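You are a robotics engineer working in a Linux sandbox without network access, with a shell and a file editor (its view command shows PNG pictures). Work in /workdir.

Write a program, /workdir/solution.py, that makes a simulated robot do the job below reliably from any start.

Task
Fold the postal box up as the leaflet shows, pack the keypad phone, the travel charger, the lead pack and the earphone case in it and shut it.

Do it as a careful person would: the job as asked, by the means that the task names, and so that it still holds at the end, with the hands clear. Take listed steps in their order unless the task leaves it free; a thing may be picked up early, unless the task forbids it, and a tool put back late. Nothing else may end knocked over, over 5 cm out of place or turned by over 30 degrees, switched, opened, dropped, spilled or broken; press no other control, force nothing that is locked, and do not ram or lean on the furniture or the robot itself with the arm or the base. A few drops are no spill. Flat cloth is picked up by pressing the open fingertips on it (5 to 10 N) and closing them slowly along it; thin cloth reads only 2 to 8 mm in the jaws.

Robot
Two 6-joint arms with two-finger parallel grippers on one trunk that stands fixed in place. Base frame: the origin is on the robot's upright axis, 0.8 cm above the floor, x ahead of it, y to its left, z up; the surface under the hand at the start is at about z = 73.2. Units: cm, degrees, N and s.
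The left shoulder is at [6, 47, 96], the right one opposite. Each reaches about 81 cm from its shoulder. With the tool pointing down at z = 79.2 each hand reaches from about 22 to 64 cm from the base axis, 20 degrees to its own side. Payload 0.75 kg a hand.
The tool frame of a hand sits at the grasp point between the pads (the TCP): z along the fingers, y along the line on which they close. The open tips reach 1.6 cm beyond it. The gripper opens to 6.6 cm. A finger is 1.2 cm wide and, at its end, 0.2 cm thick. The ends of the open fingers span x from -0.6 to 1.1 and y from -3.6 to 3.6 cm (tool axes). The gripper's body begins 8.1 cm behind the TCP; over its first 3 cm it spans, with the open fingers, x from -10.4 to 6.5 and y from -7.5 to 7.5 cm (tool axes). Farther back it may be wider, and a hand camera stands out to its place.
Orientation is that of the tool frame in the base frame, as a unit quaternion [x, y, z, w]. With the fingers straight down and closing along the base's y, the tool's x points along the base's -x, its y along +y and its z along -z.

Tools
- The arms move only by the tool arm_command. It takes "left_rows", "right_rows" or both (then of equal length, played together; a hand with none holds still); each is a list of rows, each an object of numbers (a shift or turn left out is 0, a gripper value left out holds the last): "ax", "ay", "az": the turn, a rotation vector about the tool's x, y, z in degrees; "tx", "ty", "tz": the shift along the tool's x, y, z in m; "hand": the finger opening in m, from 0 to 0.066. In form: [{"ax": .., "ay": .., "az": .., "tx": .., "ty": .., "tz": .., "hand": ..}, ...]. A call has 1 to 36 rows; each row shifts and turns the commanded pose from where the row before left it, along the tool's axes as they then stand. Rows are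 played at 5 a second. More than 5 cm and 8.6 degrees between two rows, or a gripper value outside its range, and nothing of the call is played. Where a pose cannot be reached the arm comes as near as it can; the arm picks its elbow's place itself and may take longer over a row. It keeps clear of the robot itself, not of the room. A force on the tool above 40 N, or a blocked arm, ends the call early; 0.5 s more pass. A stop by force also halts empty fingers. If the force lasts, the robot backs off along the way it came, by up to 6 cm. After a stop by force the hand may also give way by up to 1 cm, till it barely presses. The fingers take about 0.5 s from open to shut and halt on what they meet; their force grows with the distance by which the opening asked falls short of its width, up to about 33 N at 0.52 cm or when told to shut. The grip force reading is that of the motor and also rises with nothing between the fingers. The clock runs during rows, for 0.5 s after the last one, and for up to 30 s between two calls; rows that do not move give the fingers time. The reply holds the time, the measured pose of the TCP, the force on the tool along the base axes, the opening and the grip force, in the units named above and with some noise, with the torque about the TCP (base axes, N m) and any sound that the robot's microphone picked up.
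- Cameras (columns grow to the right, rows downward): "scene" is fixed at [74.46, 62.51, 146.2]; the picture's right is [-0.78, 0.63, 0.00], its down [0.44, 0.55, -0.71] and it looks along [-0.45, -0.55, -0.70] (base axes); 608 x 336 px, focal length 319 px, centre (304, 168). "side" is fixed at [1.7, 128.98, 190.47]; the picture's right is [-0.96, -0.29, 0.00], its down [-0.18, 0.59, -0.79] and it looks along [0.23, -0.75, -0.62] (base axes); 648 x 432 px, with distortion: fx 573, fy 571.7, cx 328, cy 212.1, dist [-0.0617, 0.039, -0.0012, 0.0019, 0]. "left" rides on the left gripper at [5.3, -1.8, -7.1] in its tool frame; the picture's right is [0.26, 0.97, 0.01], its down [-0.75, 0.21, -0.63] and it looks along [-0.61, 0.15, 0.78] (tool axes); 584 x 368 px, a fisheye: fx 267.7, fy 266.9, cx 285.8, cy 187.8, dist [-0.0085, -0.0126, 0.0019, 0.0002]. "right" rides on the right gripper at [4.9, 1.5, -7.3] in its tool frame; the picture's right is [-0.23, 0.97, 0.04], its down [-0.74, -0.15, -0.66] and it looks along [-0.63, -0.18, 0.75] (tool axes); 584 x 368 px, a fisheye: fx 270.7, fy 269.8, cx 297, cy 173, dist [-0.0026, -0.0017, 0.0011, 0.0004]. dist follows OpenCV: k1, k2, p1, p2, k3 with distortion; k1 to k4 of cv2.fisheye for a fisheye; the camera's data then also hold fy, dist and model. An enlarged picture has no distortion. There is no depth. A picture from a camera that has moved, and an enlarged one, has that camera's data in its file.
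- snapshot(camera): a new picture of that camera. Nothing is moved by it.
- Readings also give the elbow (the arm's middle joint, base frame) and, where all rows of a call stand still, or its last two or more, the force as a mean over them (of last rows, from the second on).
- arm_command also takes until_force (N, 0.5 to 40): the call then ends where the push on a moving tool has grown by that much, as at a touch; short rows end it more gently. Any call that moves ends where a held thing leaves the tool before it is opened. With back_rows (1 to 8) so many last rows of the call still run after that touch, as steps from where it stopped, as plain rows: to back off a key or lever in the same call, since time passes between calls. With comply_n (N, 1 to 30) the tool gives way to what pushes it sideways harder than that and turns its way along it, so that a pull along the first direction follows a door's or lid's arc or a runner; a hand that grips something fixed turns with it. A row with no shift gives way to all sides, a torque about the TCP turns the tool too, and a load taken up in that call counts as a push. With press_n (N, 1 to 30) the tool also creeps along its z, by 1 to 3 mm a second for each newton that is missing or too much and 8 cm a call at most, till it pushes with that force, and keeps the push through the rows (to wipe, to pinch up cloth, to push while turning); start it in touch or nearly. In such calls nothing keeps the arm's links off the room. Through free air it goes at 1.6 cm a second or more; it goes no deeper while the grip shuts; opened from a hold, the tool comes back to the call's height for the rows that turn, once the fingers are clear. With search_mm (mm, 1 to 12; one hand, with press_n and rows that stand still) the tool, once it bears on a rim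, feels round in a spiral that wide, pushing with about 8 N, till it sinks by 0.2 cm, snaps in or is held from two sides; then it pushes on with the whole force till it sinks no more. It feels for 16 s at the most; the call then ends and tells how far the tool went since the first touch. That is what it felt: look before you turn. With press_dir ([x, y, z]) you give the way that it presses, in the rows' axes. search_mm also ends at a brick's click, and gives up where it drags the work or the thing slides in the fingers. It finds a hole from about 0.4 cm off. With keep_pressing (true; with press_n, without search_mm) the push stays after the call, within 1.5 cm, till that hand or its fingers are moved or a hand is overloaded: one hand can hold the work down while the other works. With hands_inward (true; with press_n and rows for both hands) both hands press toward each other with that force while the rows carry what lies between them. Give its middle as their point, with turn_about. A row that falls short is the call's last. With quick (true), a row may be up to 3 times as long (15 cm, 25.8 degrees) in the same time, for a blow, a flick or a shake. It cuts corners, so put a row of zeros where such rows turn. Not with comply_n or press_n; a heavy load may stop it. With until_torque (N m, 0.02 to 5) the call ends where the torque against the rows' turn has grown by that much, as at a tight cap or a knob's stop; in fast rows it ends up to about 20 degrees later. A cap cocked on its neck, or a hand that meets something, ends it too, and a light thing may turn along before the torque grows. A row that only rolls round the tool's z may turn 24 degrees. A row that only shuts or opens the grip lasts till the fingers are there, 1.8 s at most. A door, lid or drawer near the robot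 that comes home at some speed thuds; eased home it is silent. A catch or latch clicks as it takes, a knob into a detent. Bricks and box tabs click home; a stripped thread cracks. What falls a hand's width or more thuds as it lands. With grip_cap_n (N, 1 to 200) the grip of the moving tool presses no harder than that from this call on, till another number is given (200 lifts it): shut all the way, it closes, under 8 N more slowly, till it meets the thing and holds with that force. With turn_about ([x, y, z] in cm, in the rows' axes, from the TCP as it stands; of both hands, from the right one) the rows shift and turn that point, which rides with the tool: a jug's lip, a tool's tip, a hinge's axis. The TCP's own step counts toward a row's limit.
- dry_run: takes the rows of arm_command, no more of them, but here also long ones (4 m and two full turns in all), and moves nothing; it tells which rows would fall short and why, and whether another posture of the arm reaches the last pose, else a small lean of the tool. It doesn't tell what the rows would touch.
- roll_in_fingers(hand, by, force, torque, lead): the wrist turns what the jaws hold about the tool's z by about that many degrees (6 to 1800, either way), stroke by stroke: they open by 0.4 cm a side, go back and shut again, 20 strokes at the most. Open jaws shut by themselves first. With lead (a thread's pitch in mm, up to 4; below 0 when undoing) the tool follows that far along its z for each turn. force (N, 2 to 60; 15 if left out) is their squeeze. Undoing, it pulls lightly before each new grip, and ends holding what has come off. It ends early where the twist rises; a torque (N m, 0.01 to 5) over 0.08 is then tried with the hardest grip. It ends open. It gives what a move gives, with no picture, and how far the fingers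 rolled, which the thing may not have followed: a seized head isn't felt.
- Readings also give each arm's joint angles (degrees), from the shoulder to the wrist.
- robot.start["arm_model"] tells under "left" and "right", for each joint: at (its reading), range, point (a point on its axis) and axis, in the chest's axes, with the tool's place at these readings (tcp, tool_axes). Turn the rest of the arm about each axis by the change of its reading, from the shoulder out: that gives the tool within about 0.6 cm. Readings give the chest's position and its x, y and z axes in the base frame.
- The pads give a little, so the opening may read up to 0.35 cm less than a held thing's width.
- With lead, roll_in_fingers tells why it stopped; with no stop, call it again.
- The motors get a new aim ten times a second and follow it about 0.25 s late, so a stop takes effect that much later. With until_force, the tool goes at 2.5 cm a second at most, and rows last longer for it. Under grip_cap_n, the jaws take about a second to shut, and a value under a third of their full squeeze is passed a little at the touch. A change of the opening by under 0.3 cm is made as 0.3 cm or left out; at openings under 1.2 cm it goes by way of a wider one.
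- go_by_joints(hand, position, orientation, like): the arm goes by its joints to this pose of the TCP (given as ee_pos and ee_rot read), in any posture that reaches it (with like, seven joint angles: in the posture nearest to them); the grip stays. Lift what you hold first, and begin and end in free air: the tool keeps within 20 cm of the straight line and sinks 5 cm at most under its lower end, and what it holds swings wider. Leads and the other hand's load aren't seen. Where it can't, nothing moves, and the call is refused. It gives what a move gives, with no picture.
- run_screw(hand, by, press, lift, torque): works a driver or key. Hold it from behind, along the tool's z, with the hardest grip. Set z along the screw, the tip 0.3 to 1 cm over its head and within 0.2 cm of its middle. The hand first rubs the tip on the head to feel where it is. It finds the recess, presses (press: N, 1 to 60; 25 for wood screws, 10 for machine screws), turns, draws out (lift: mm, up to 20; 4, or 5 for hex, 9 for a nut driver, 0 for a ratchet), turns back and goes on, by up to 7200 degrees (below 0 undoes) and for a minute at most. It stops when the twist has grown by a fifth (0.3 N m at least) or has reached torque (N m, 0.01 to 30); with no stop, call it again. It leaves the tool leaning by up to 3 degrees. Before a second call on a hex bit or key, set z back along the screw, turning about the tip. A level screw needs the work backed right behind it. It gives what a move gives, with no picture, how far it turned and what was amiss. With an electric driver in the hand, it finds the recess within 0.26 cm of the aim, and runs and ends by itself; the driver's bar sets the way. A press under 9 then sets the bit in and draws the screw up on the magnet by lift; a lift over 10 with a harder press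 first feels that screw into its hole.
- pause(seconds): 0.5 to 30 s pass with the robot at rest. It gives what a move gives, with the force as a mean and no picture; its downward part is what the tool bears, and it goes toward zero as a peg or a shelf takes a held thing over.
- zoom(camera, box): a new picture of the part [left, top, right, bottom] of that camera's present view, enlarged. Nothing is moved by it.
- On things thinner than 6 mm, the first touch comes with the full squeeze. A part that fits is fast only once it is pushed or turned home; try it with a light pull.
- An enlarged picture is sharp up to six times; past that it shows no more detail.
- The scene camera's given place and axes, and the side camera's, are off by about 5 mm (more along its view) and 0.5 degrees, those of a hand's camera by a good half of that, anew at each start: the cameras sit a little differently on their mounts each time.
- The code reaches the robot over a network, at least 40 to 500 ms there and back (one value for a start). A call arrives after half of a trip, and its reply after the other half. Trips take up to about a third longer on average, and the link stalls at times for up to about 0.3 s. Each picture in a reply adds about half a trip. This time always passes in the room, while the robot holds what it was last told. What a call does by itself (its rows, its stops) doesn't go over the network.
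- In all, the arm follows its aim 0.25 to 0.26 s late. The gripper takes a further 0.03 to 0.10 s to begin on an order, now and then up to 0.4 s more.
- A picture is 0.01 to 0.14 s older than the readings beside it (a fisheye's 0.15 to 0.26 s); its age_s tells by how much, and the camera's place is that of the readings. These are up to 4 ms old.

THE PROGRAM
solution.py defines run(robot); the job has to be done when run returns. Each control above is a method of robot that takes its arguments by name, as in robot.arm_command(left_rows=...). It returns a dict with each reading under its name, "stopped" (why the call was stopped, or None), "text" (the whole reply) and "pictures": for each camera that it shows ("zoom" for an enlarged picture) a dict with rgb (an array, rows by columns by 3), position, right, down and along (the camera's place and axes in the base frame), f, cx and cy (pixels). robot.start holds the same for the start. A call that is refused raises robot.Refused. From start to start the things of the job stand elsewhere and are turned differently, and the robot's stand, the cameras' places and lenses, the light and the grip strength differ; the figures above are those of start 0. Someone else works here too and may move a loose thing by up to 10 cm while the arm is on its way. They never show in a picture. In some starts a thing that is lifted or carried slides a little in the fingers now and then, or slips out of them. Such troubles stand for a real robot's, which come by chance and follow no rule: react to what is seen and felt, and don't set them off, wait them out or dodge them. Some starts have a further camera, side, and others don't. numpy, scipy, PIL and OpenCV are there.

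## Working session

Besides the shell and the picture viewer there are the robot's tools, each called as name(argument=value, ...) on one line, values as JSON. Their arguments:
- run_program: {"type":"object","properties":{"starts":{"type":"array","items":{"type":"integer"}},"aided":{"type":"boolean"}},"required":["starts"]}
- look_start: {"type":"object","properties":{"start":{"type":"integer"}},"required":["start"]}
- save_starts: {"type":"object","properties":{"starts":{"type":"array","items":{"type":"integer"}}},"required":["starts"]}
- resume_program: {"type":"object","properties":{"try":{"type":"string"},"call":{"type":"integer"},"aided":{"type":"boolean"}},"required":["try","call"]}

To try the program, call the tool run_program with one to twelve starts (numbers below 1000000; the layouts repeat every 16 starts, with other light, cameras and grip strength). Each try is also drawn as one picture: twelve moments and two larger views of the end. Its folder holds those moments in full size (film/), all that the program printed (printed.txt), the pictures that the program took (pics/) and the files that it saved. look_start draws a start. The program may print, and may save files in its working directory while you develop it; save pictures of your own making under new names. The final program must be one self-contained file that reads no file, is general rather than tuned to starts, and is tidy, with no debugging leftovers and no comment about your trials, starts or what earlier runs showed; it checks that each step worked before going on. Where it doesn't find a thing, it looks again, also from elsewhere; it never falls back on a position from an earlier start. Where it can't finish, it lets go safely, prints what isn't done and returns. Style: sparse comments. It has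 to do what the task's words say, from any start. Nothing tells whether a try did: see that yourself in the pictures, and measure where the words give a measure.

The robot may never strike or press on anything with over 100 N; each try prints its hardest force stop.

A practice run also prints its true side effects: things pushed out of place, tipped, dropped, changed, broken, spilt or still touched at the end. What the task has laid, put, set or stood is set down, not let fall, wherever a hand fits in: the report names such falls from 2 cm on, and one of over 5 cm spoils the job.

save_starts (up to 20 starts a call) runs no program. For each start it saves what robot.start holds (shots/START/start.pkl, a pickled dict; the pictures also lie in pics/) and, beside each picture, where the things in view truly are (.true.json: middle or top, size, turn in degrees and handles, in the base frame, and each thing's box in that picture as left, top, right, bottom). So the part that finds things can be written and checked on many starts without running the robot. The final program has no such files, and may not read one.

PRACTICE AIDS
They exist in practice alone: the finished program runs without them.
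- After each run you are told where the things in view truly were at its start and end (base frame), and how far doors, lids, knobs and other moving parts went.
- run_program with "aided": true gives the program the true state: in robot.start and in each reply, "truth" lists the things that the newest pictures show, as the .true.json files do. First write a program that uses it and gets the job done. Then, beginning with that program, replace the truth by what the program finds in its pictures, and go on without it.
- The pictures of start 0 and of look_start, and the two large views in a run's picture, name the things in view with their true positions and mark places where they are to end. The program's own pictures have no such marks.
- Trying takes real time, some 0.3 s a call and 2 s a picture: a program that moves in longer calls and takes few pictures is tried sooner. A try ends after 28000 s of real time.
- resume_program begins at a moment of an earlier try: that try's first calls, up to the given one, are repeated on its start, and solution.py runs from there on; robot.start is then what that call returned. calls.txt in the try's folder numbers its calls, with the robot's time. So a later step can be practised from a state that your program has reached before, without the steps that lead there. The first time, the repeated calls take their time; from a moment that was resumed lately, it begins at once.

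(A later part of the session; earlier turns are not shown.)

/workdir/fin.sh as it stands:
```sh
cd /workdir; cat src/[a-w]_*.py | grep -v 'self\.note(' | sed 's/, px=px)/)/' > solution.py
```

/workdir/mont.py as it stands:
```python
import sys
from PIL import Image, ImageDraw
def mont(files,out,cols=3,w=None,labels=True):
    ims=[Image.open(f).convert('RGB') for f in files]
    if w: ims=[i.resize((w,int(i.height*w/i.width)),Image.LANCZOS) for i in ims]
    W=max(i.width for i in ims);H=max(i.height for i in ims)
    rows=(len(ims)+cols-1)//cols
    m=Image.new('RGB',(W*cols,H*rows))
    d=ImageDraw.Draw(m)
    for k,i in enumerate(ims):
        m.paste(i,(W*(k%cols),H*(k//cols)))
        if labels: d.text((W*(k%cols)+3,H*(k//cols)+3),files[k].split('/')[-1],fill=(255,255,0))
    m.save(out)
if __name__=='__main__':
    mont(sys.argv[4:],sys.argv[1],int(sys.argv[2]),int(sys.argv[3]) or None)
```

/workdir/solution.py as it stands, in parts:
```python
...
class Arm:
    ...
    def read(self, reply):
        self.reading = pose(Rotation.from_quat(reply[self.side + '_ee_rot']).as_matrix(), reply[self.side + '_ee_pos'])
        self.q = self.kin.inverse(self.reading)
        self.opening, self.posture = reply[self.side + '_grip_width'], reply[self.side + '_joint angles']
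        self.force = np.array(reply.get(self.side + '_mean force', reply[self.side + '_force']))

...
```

```bash
cd /workdir && grep -n "shift(3, 0, -11)" src/*.py; head -5 runs/107_start4802/calls.txt; grep -n -i "stop\|block" runs/107_start4802/calls.txt runs/107_start9605/calls.txt | head; ls runs/107_start4802/film; for r in runs/107_*; do echo $r $(tail -1 $r/calls.txt); cat $r/printed.txt; done
```

```text
src/h_y_handle.py:59:        self.travel(arm, T @ shift(3, 0, -11), WIDE, rest=2)
1 0.1 s snapshot
2 0.4 s snapshot
3 0.6 s snapshot
4 0.9 s snapshot
5 3.1 s zoom
00_0s.png
01_50s.png
02_91s.png
03_173s.png
04_287s.png
05_438s.png
06_637s.png
07_829s.png
08_1029s.png
09_1273s.png
10_1454s.png
11_1769s.png
runs/107_start11206 1029 1659.1 s arm_command
runs/107_start12807 1142 1803.6 s arm_command
runs/107_start2400 1149 1790.9 s arm_command
runs/107_start3601 1012 1474.2 s arm_command
runs/107_start4802 1141 1769.1 s arm_command
trying again: stopped in row 20 (left hand): the arm was blocked; the commanded pose is now the measured one
the box does not look as it should
runs/107_start6403 1088 1823.3 s arm_command
runs/107_start8004 1182 1946.4 s arm_command
runs/107_start9605 1115 1780.1 s arm_command
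trying again: stopped in row 8 (right hand): the force on the tool passed its limit at 40 N (the readings are from after the stop); the commanded pose is now the measured one
trying again: the keypad phone has moved
trying again: the keypad phone has moved
trying again: the keypad phone has moved
trying again: the keypad phone has moved
```

View /workdir/runs/107_start4802/film.png

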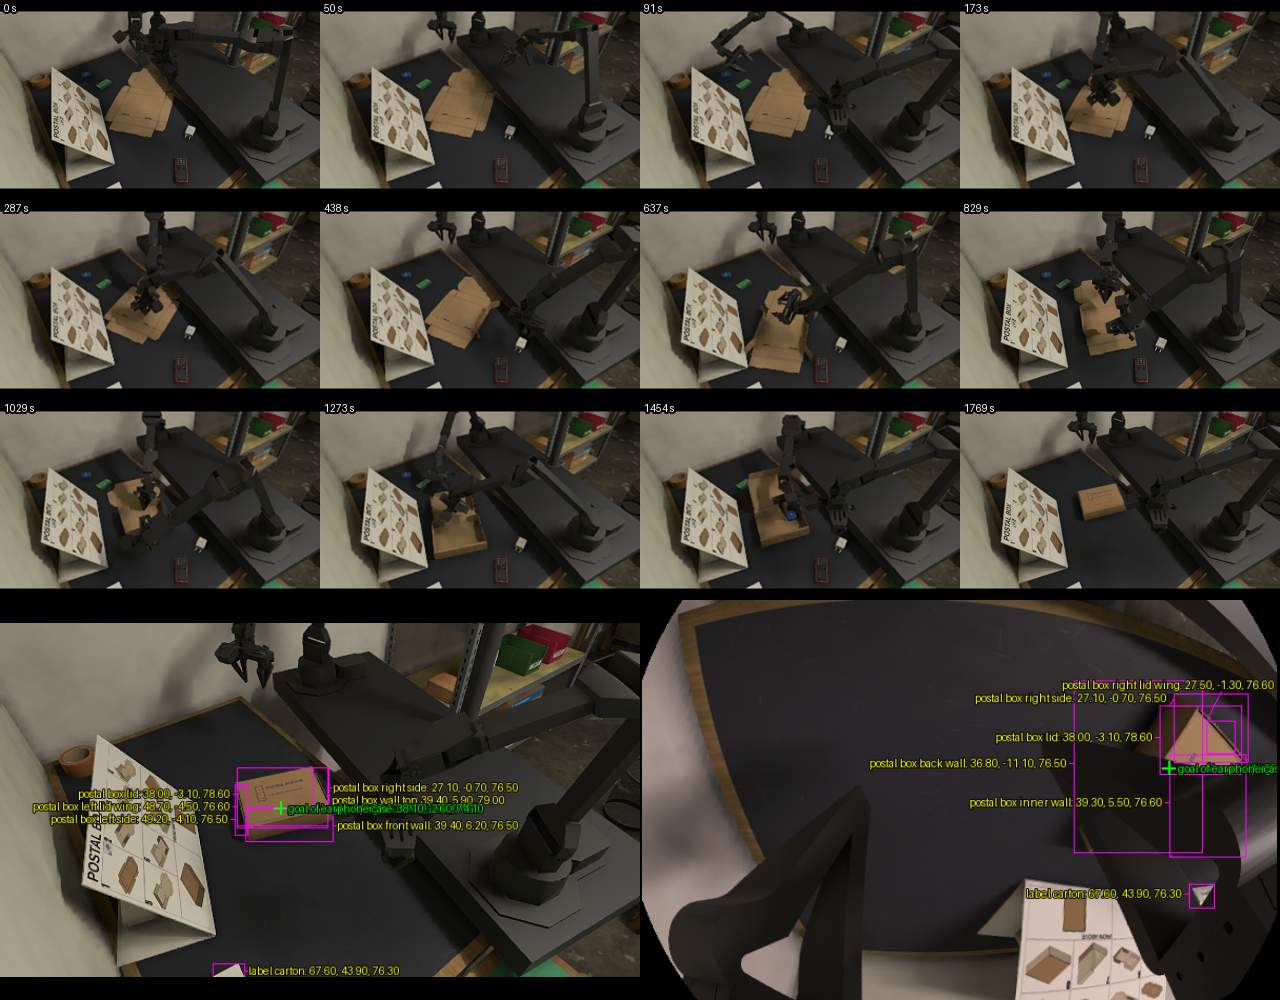

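```bash
cd /workdir; ls runs/107_start4802/pics/*scene.png | sed 's/.*\///' | sort -n | tr '\n' ' '; grep -n "def find_box_again" -A22 solution.py; grep -n "does not look as it should" -B30 solution.py; grep -n "def attempt" -A18 solution.py
```

```text
000_scene.png 001_scene.png 012_scene.png 084_scene.png 088_scene.png 122_scene.png 157_scene.png 254_scene.png 302_scene.png 327_scene.png 399_scene.png 433_scene.png 441_scene.png 551_scene.png 771_scene.png 885_scene.png 1023_scene.png 1983:    def find_box_again(self):
1984-        self.follow(self.overview(), slice(None), 30)
1985-        self.look(self.doubtful)
1986-
1987-    def attempt(self, work, move):
1988-        self.doubtful = move.loose
1989-        try:
1990-            work(move)
1991-            self.baffled = False
1992-        except Failed as trouble:
1993-            self.baffled = True
1994-            print('trying again:', trouble)
1995-        self.release()
1996-        self.look(move.loose)
1997-
1998-    def fold(self, names, least, work, plan):
1999-        """Works on creases, the handiest first; plan makes the move from a crease's name and its tries so far."""
2000-        tries = dict.fromkeys(names, 0)
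2001-        while True:
2002-            due = [name for name in names if self.box.angles[name] < least - 1.5 * tries[name]]
2003-            if not due:
2004-                return
2005-            name = min(due, key=lambda name: self.stance(plan(name, 0)).score) if due[1:] else due[0]
1510-            early = self.close_ups()
1511-            for arm in self.arms:
1512-                self.park(arm)
1513-            first = self.close_ups() + self.overview()
1514-            self.find_blank(first)
1515-            toured = [sight for arm in self.arms for sight in self.tour(arm)]
1516-            sights = self.overview()
1517-            every = early + first + toured + sights
1518-            self.balance(every, apply(self.box.place, FACES.point), CARD_TINT, (40, 85))
1519-            self.calibrate(every, (2.5, 2, 1.5, 1, 0.6, 0.4, 0.25))
1520-            if self.agreement(toured) > 0.65 and min(self.agreement(first), self.agreement(sights)) > 0.45:
1521-                break
1522-        else:
1523-            raise Failed('the blank is not to be found')
1524-        self.find_leaflet(every)
1525-        self.find_top(toured + sights)
1526-        for name in ITEMS:
1527-            if not self.find_item(name, toured + sights):
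1528-                self.locate(name)
1529-        self.find_clutter(toured + sights)
1530-
1531-    def look(self, loose=()):
1532-        sights = self.close_ups() + [self.snap(arm) for arm in self.arms]
1533-        wanted = EDGES.panel == list(PANELS).index(loose[0].names[0] if loose else 'front')
1534-        for _ in range(3):
1535-            if self.measure(sights, loose):
1536-                return True
1537-            frames = (self.box.place @ stacked(self.box.panels()))[EDGES.panel[wanted]]
1538-            sights += self.peek(carried(frames, EDGES.point[wanted]), 18, 30) or self.overview()
1539-        if self.agreement(sights) < 0.4:
1540:            raise Failed('the box does not look as it should')
1318:        def attempt(place):
1319-            self.box.place = place
1320-            self.fit(sights, {'place': np.array([2, 2, 0.001, 5])}, (1.6, 1.6, 1, 0.6, 0.4), chosen)
1321-            return self.agreement(sights, chosen), self.box.place
1322-
1323-        tried = [attempt(self.box.place)]
1324-        if tried[0][0] < 0.55:
1325-            tried += [attempt(place) for place in self.guesses(sights, far, [(yaw - 12, yaw, yaw + 12) for yaw in range(-2 * far, 2 * far + 1, 24)])]
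1326-        self.box.place = max(tried, key=lambda entry: entry[0] + 0.08 * (entry is tried[0]))[1]
1327-
1328-    def scan(self, sights, loose):
1329-        """Tries the loose creases through their ranges."""
1330-        def bent(angles):
1331-            return {name: angle for group, angle in zip(loose, angles) for name in group.names}
1332-
1333-        def merit(angles, reach):
1334-            return sum((match.found - match.due).sum() for match in self.matches(sights, reach, bent(angles)))
1335-
1336-        reach = 0.9 if 'lid' in loose[-1].names else 0.4
--
1381:        def attempt(place):
1382-            self.box.place = place
1383-            for sight in sights:
1384-                sight.camera.errors = 0 * sight.camera.SPREAD
1385-            self.balance(sights, apply(place, FACES.point), CARD_TINT, (40, 85))
1386-            return self.calibrate(sights, (4, 4, 3, 2, 1.5, 1, 0.6, 0.4))
1387-
1388-        earlier, self.box = [self.box.place] if self.box else [], Box(shift(42, 0, self.table))
1389-        self.balance(sights, block(np.arange(28, 62, 2), np.arange(-48, 49, 2), [self.table]), np.array([0.97, 1, 1.03]), (10, 40))
1390-        return attempt(max(earlier + self.guesses(sights, 25, [(yaw - 50, yaw, yaw + 50) for yaw in range(0, 360, 90)]), key=attempt))
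1391-
1392-    def find_leaflet(self, sights):
1393-        """The leaflet is a white sheet that leans back on the dark mat."""
1394-        across = np.linspace(-0.48, 0.48, 15) * SHEET_WIDTH
1395-        face = np.array([(t * SHEET_LEAN, y, t * SHEET_HEIGHT) for t in (0.03, 0.1, 0.3, 0.6) for y in across])
1396-        around = np.vstack([block((-1, -3), across, [0]), block((0, 2, 4), np.r_[across[[0, -1]] * 1.1, across[[0, -1]] * 1.2], [0])])
1397-        masks = [sight.softened(2 * sight.pale + sight.card - 1, 0.7, (60, 0, self.table)) for sight in sights]
1398-
1399-        def place(p):
--
1987:    def attempt(self, work, move):
1988-        self.doubtful = move.loose
1989-        try:
1990-            work(move)
1991-            self.baffled = False
1992-        except Failed as trouble:
1993-            self.baffled = True
1994-            print('trying again:', trouble)
1995-        self.release()
1996-        self.look(move.loose)
1997-
1998-    def fold(self, names, least, work, plan):
1999-        """Works on creases, the handiest first; plan makes the move from a crease's name and its tries so far."""
2000-        tries = dict.fromkeys(names, 0)
2001-        while True:
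2002-            due = [name for name in names if self.box.angles[name] < least - 1.5 * tries[name]]
2003-            if not due:
2004-                return
2005-            name = min(due, key=lambda name: self.stance(plan(name, 0)).score) if due[1:] else due[0]
```

```bash
cd /workdir/runs/107_start4802/pics; ls *.png | sort -n | awk -F_ '$1>=399 && $1<=460' | tr '\n' ' '; python3 /workdir/mont.py /tmp/e3.png 5 400 $(ls *.png | sort -n | awk -F_ '$1>=399 && $1<=450' | grep -v right | head -30)
```

```text
399_scene.png 400_side.png 401_left.png 402_right.png 407_zoom.png 408_zoom.png 409_left.png 410_right.png 418_zoom.png 419_zoom.png 420_left.png 421_right.png 424_left.png 427_left.png 430_right.png 433_scene.png 434_side.png 435_left.png 436_right.png 437_zoom.png 438_zoom.png 439_left.png 440_right.png 441_scene.png 442_side.png 443_left.png 444_right.png 447_zoom.png 448_zoom.png 449_left.png 450_right.png 459_zoom.png 460_zoom.png 
```

View /tmp/e3.png

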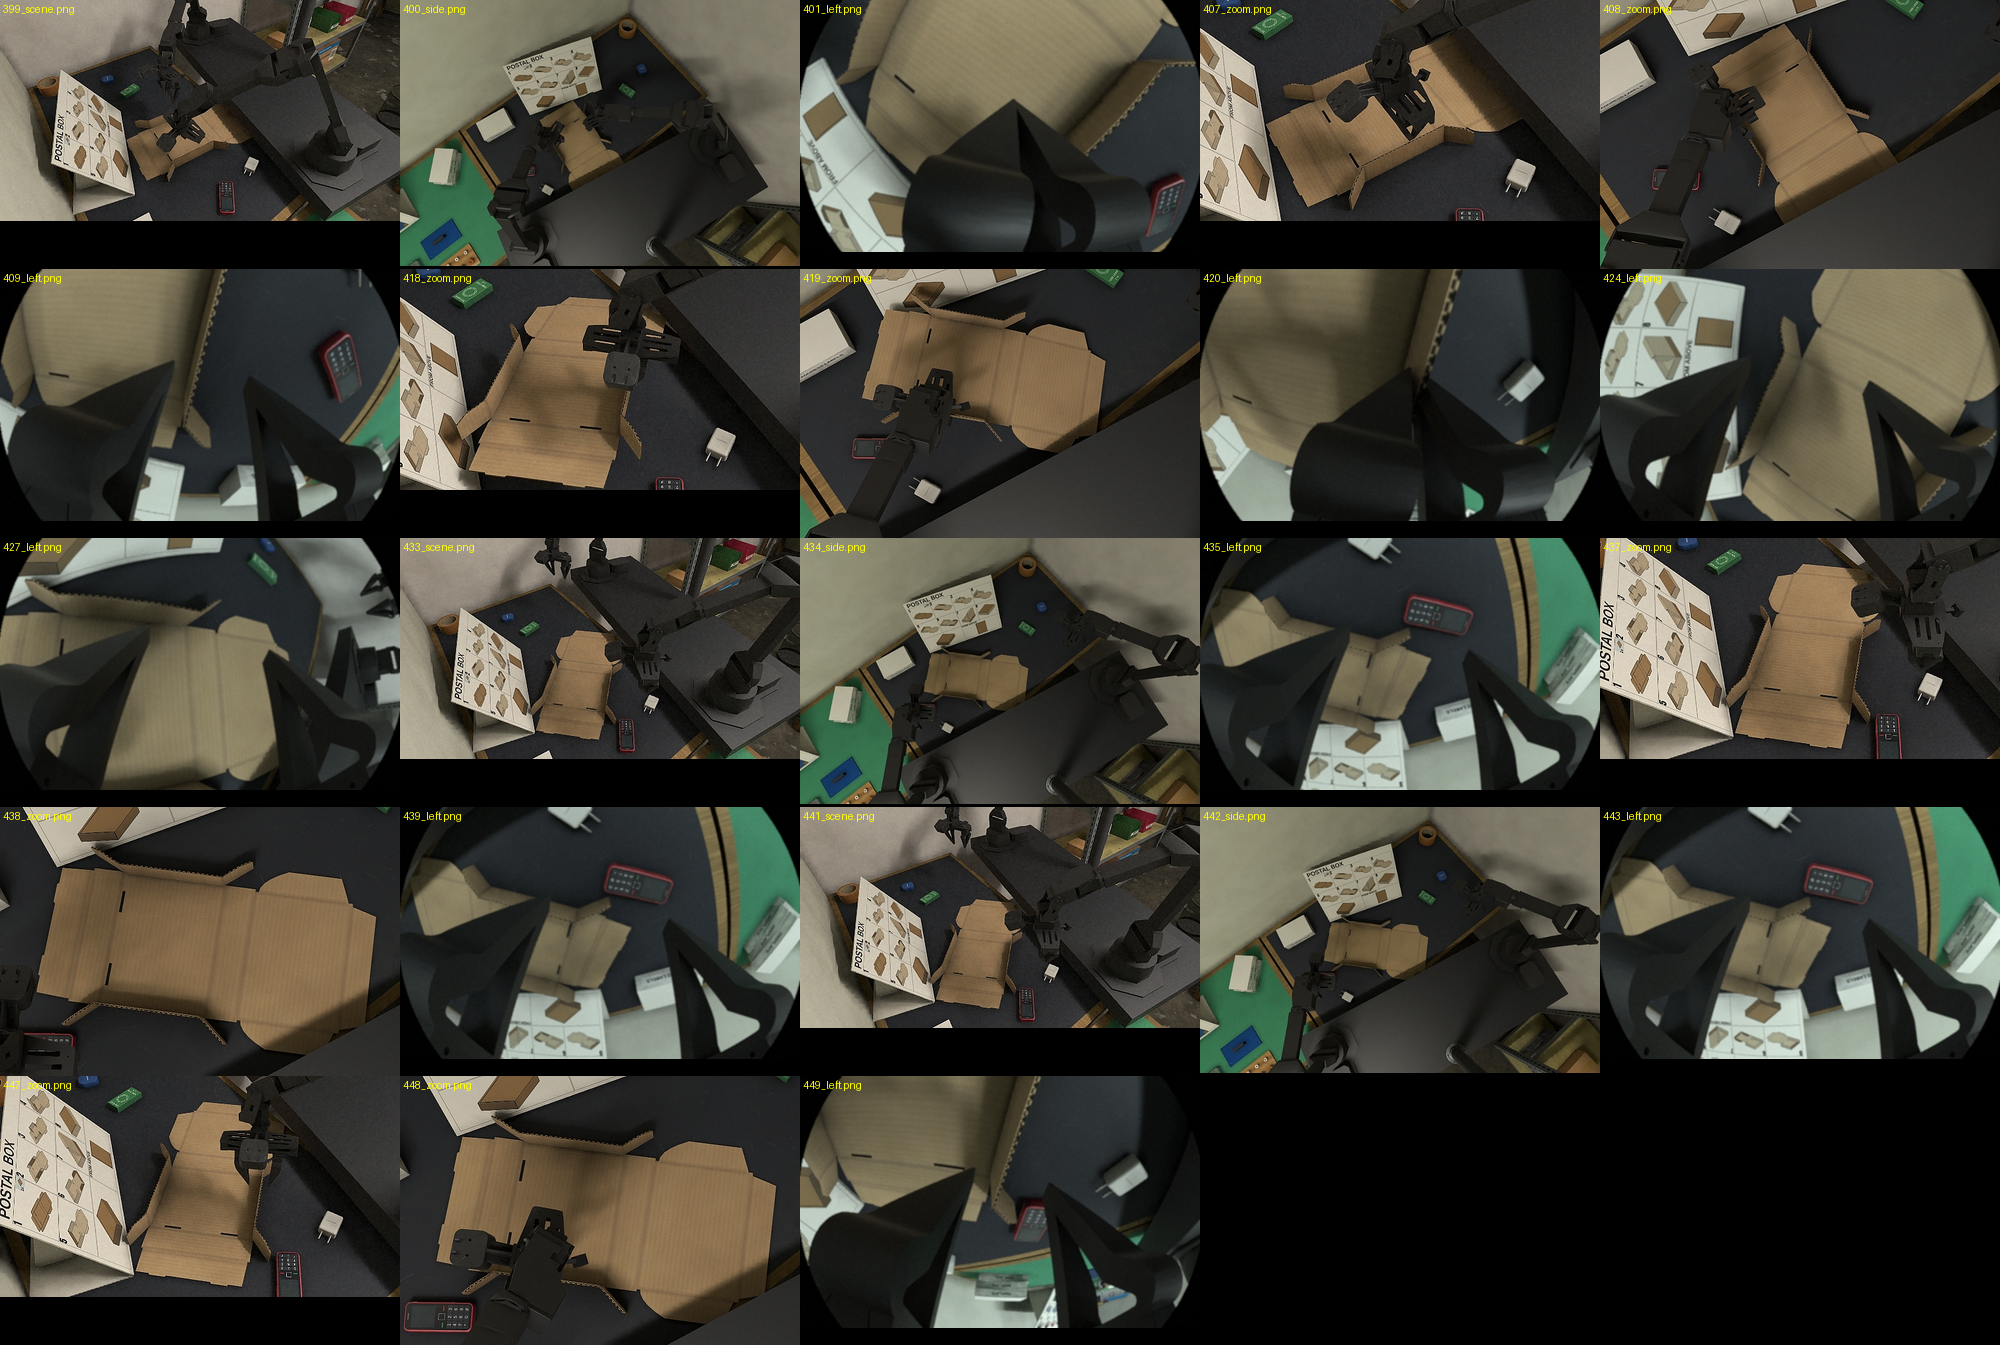

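```bash
cd /workdir && sed -i 's/T @ shift(3, 0, -11), WIDE, rest=2/T @ shift(1 + 0.35 * item.size[0], 0, -11), WIDE, rest=2/' src/h_y_handle.py && bash fin.sh && diff old/solution_107.py solution.py; python3 -c "import ast;ast.parse(open('solution.py').read())"
```

```text
1615c1615
<         self.travel(arm, T @ shift(3, 0, -11), WIDE, rest=2)
---
>         self.travel(arm, T @ shift(1 + 0.35 * item.size[0], 0, -11), WIDE, rest=2)
```

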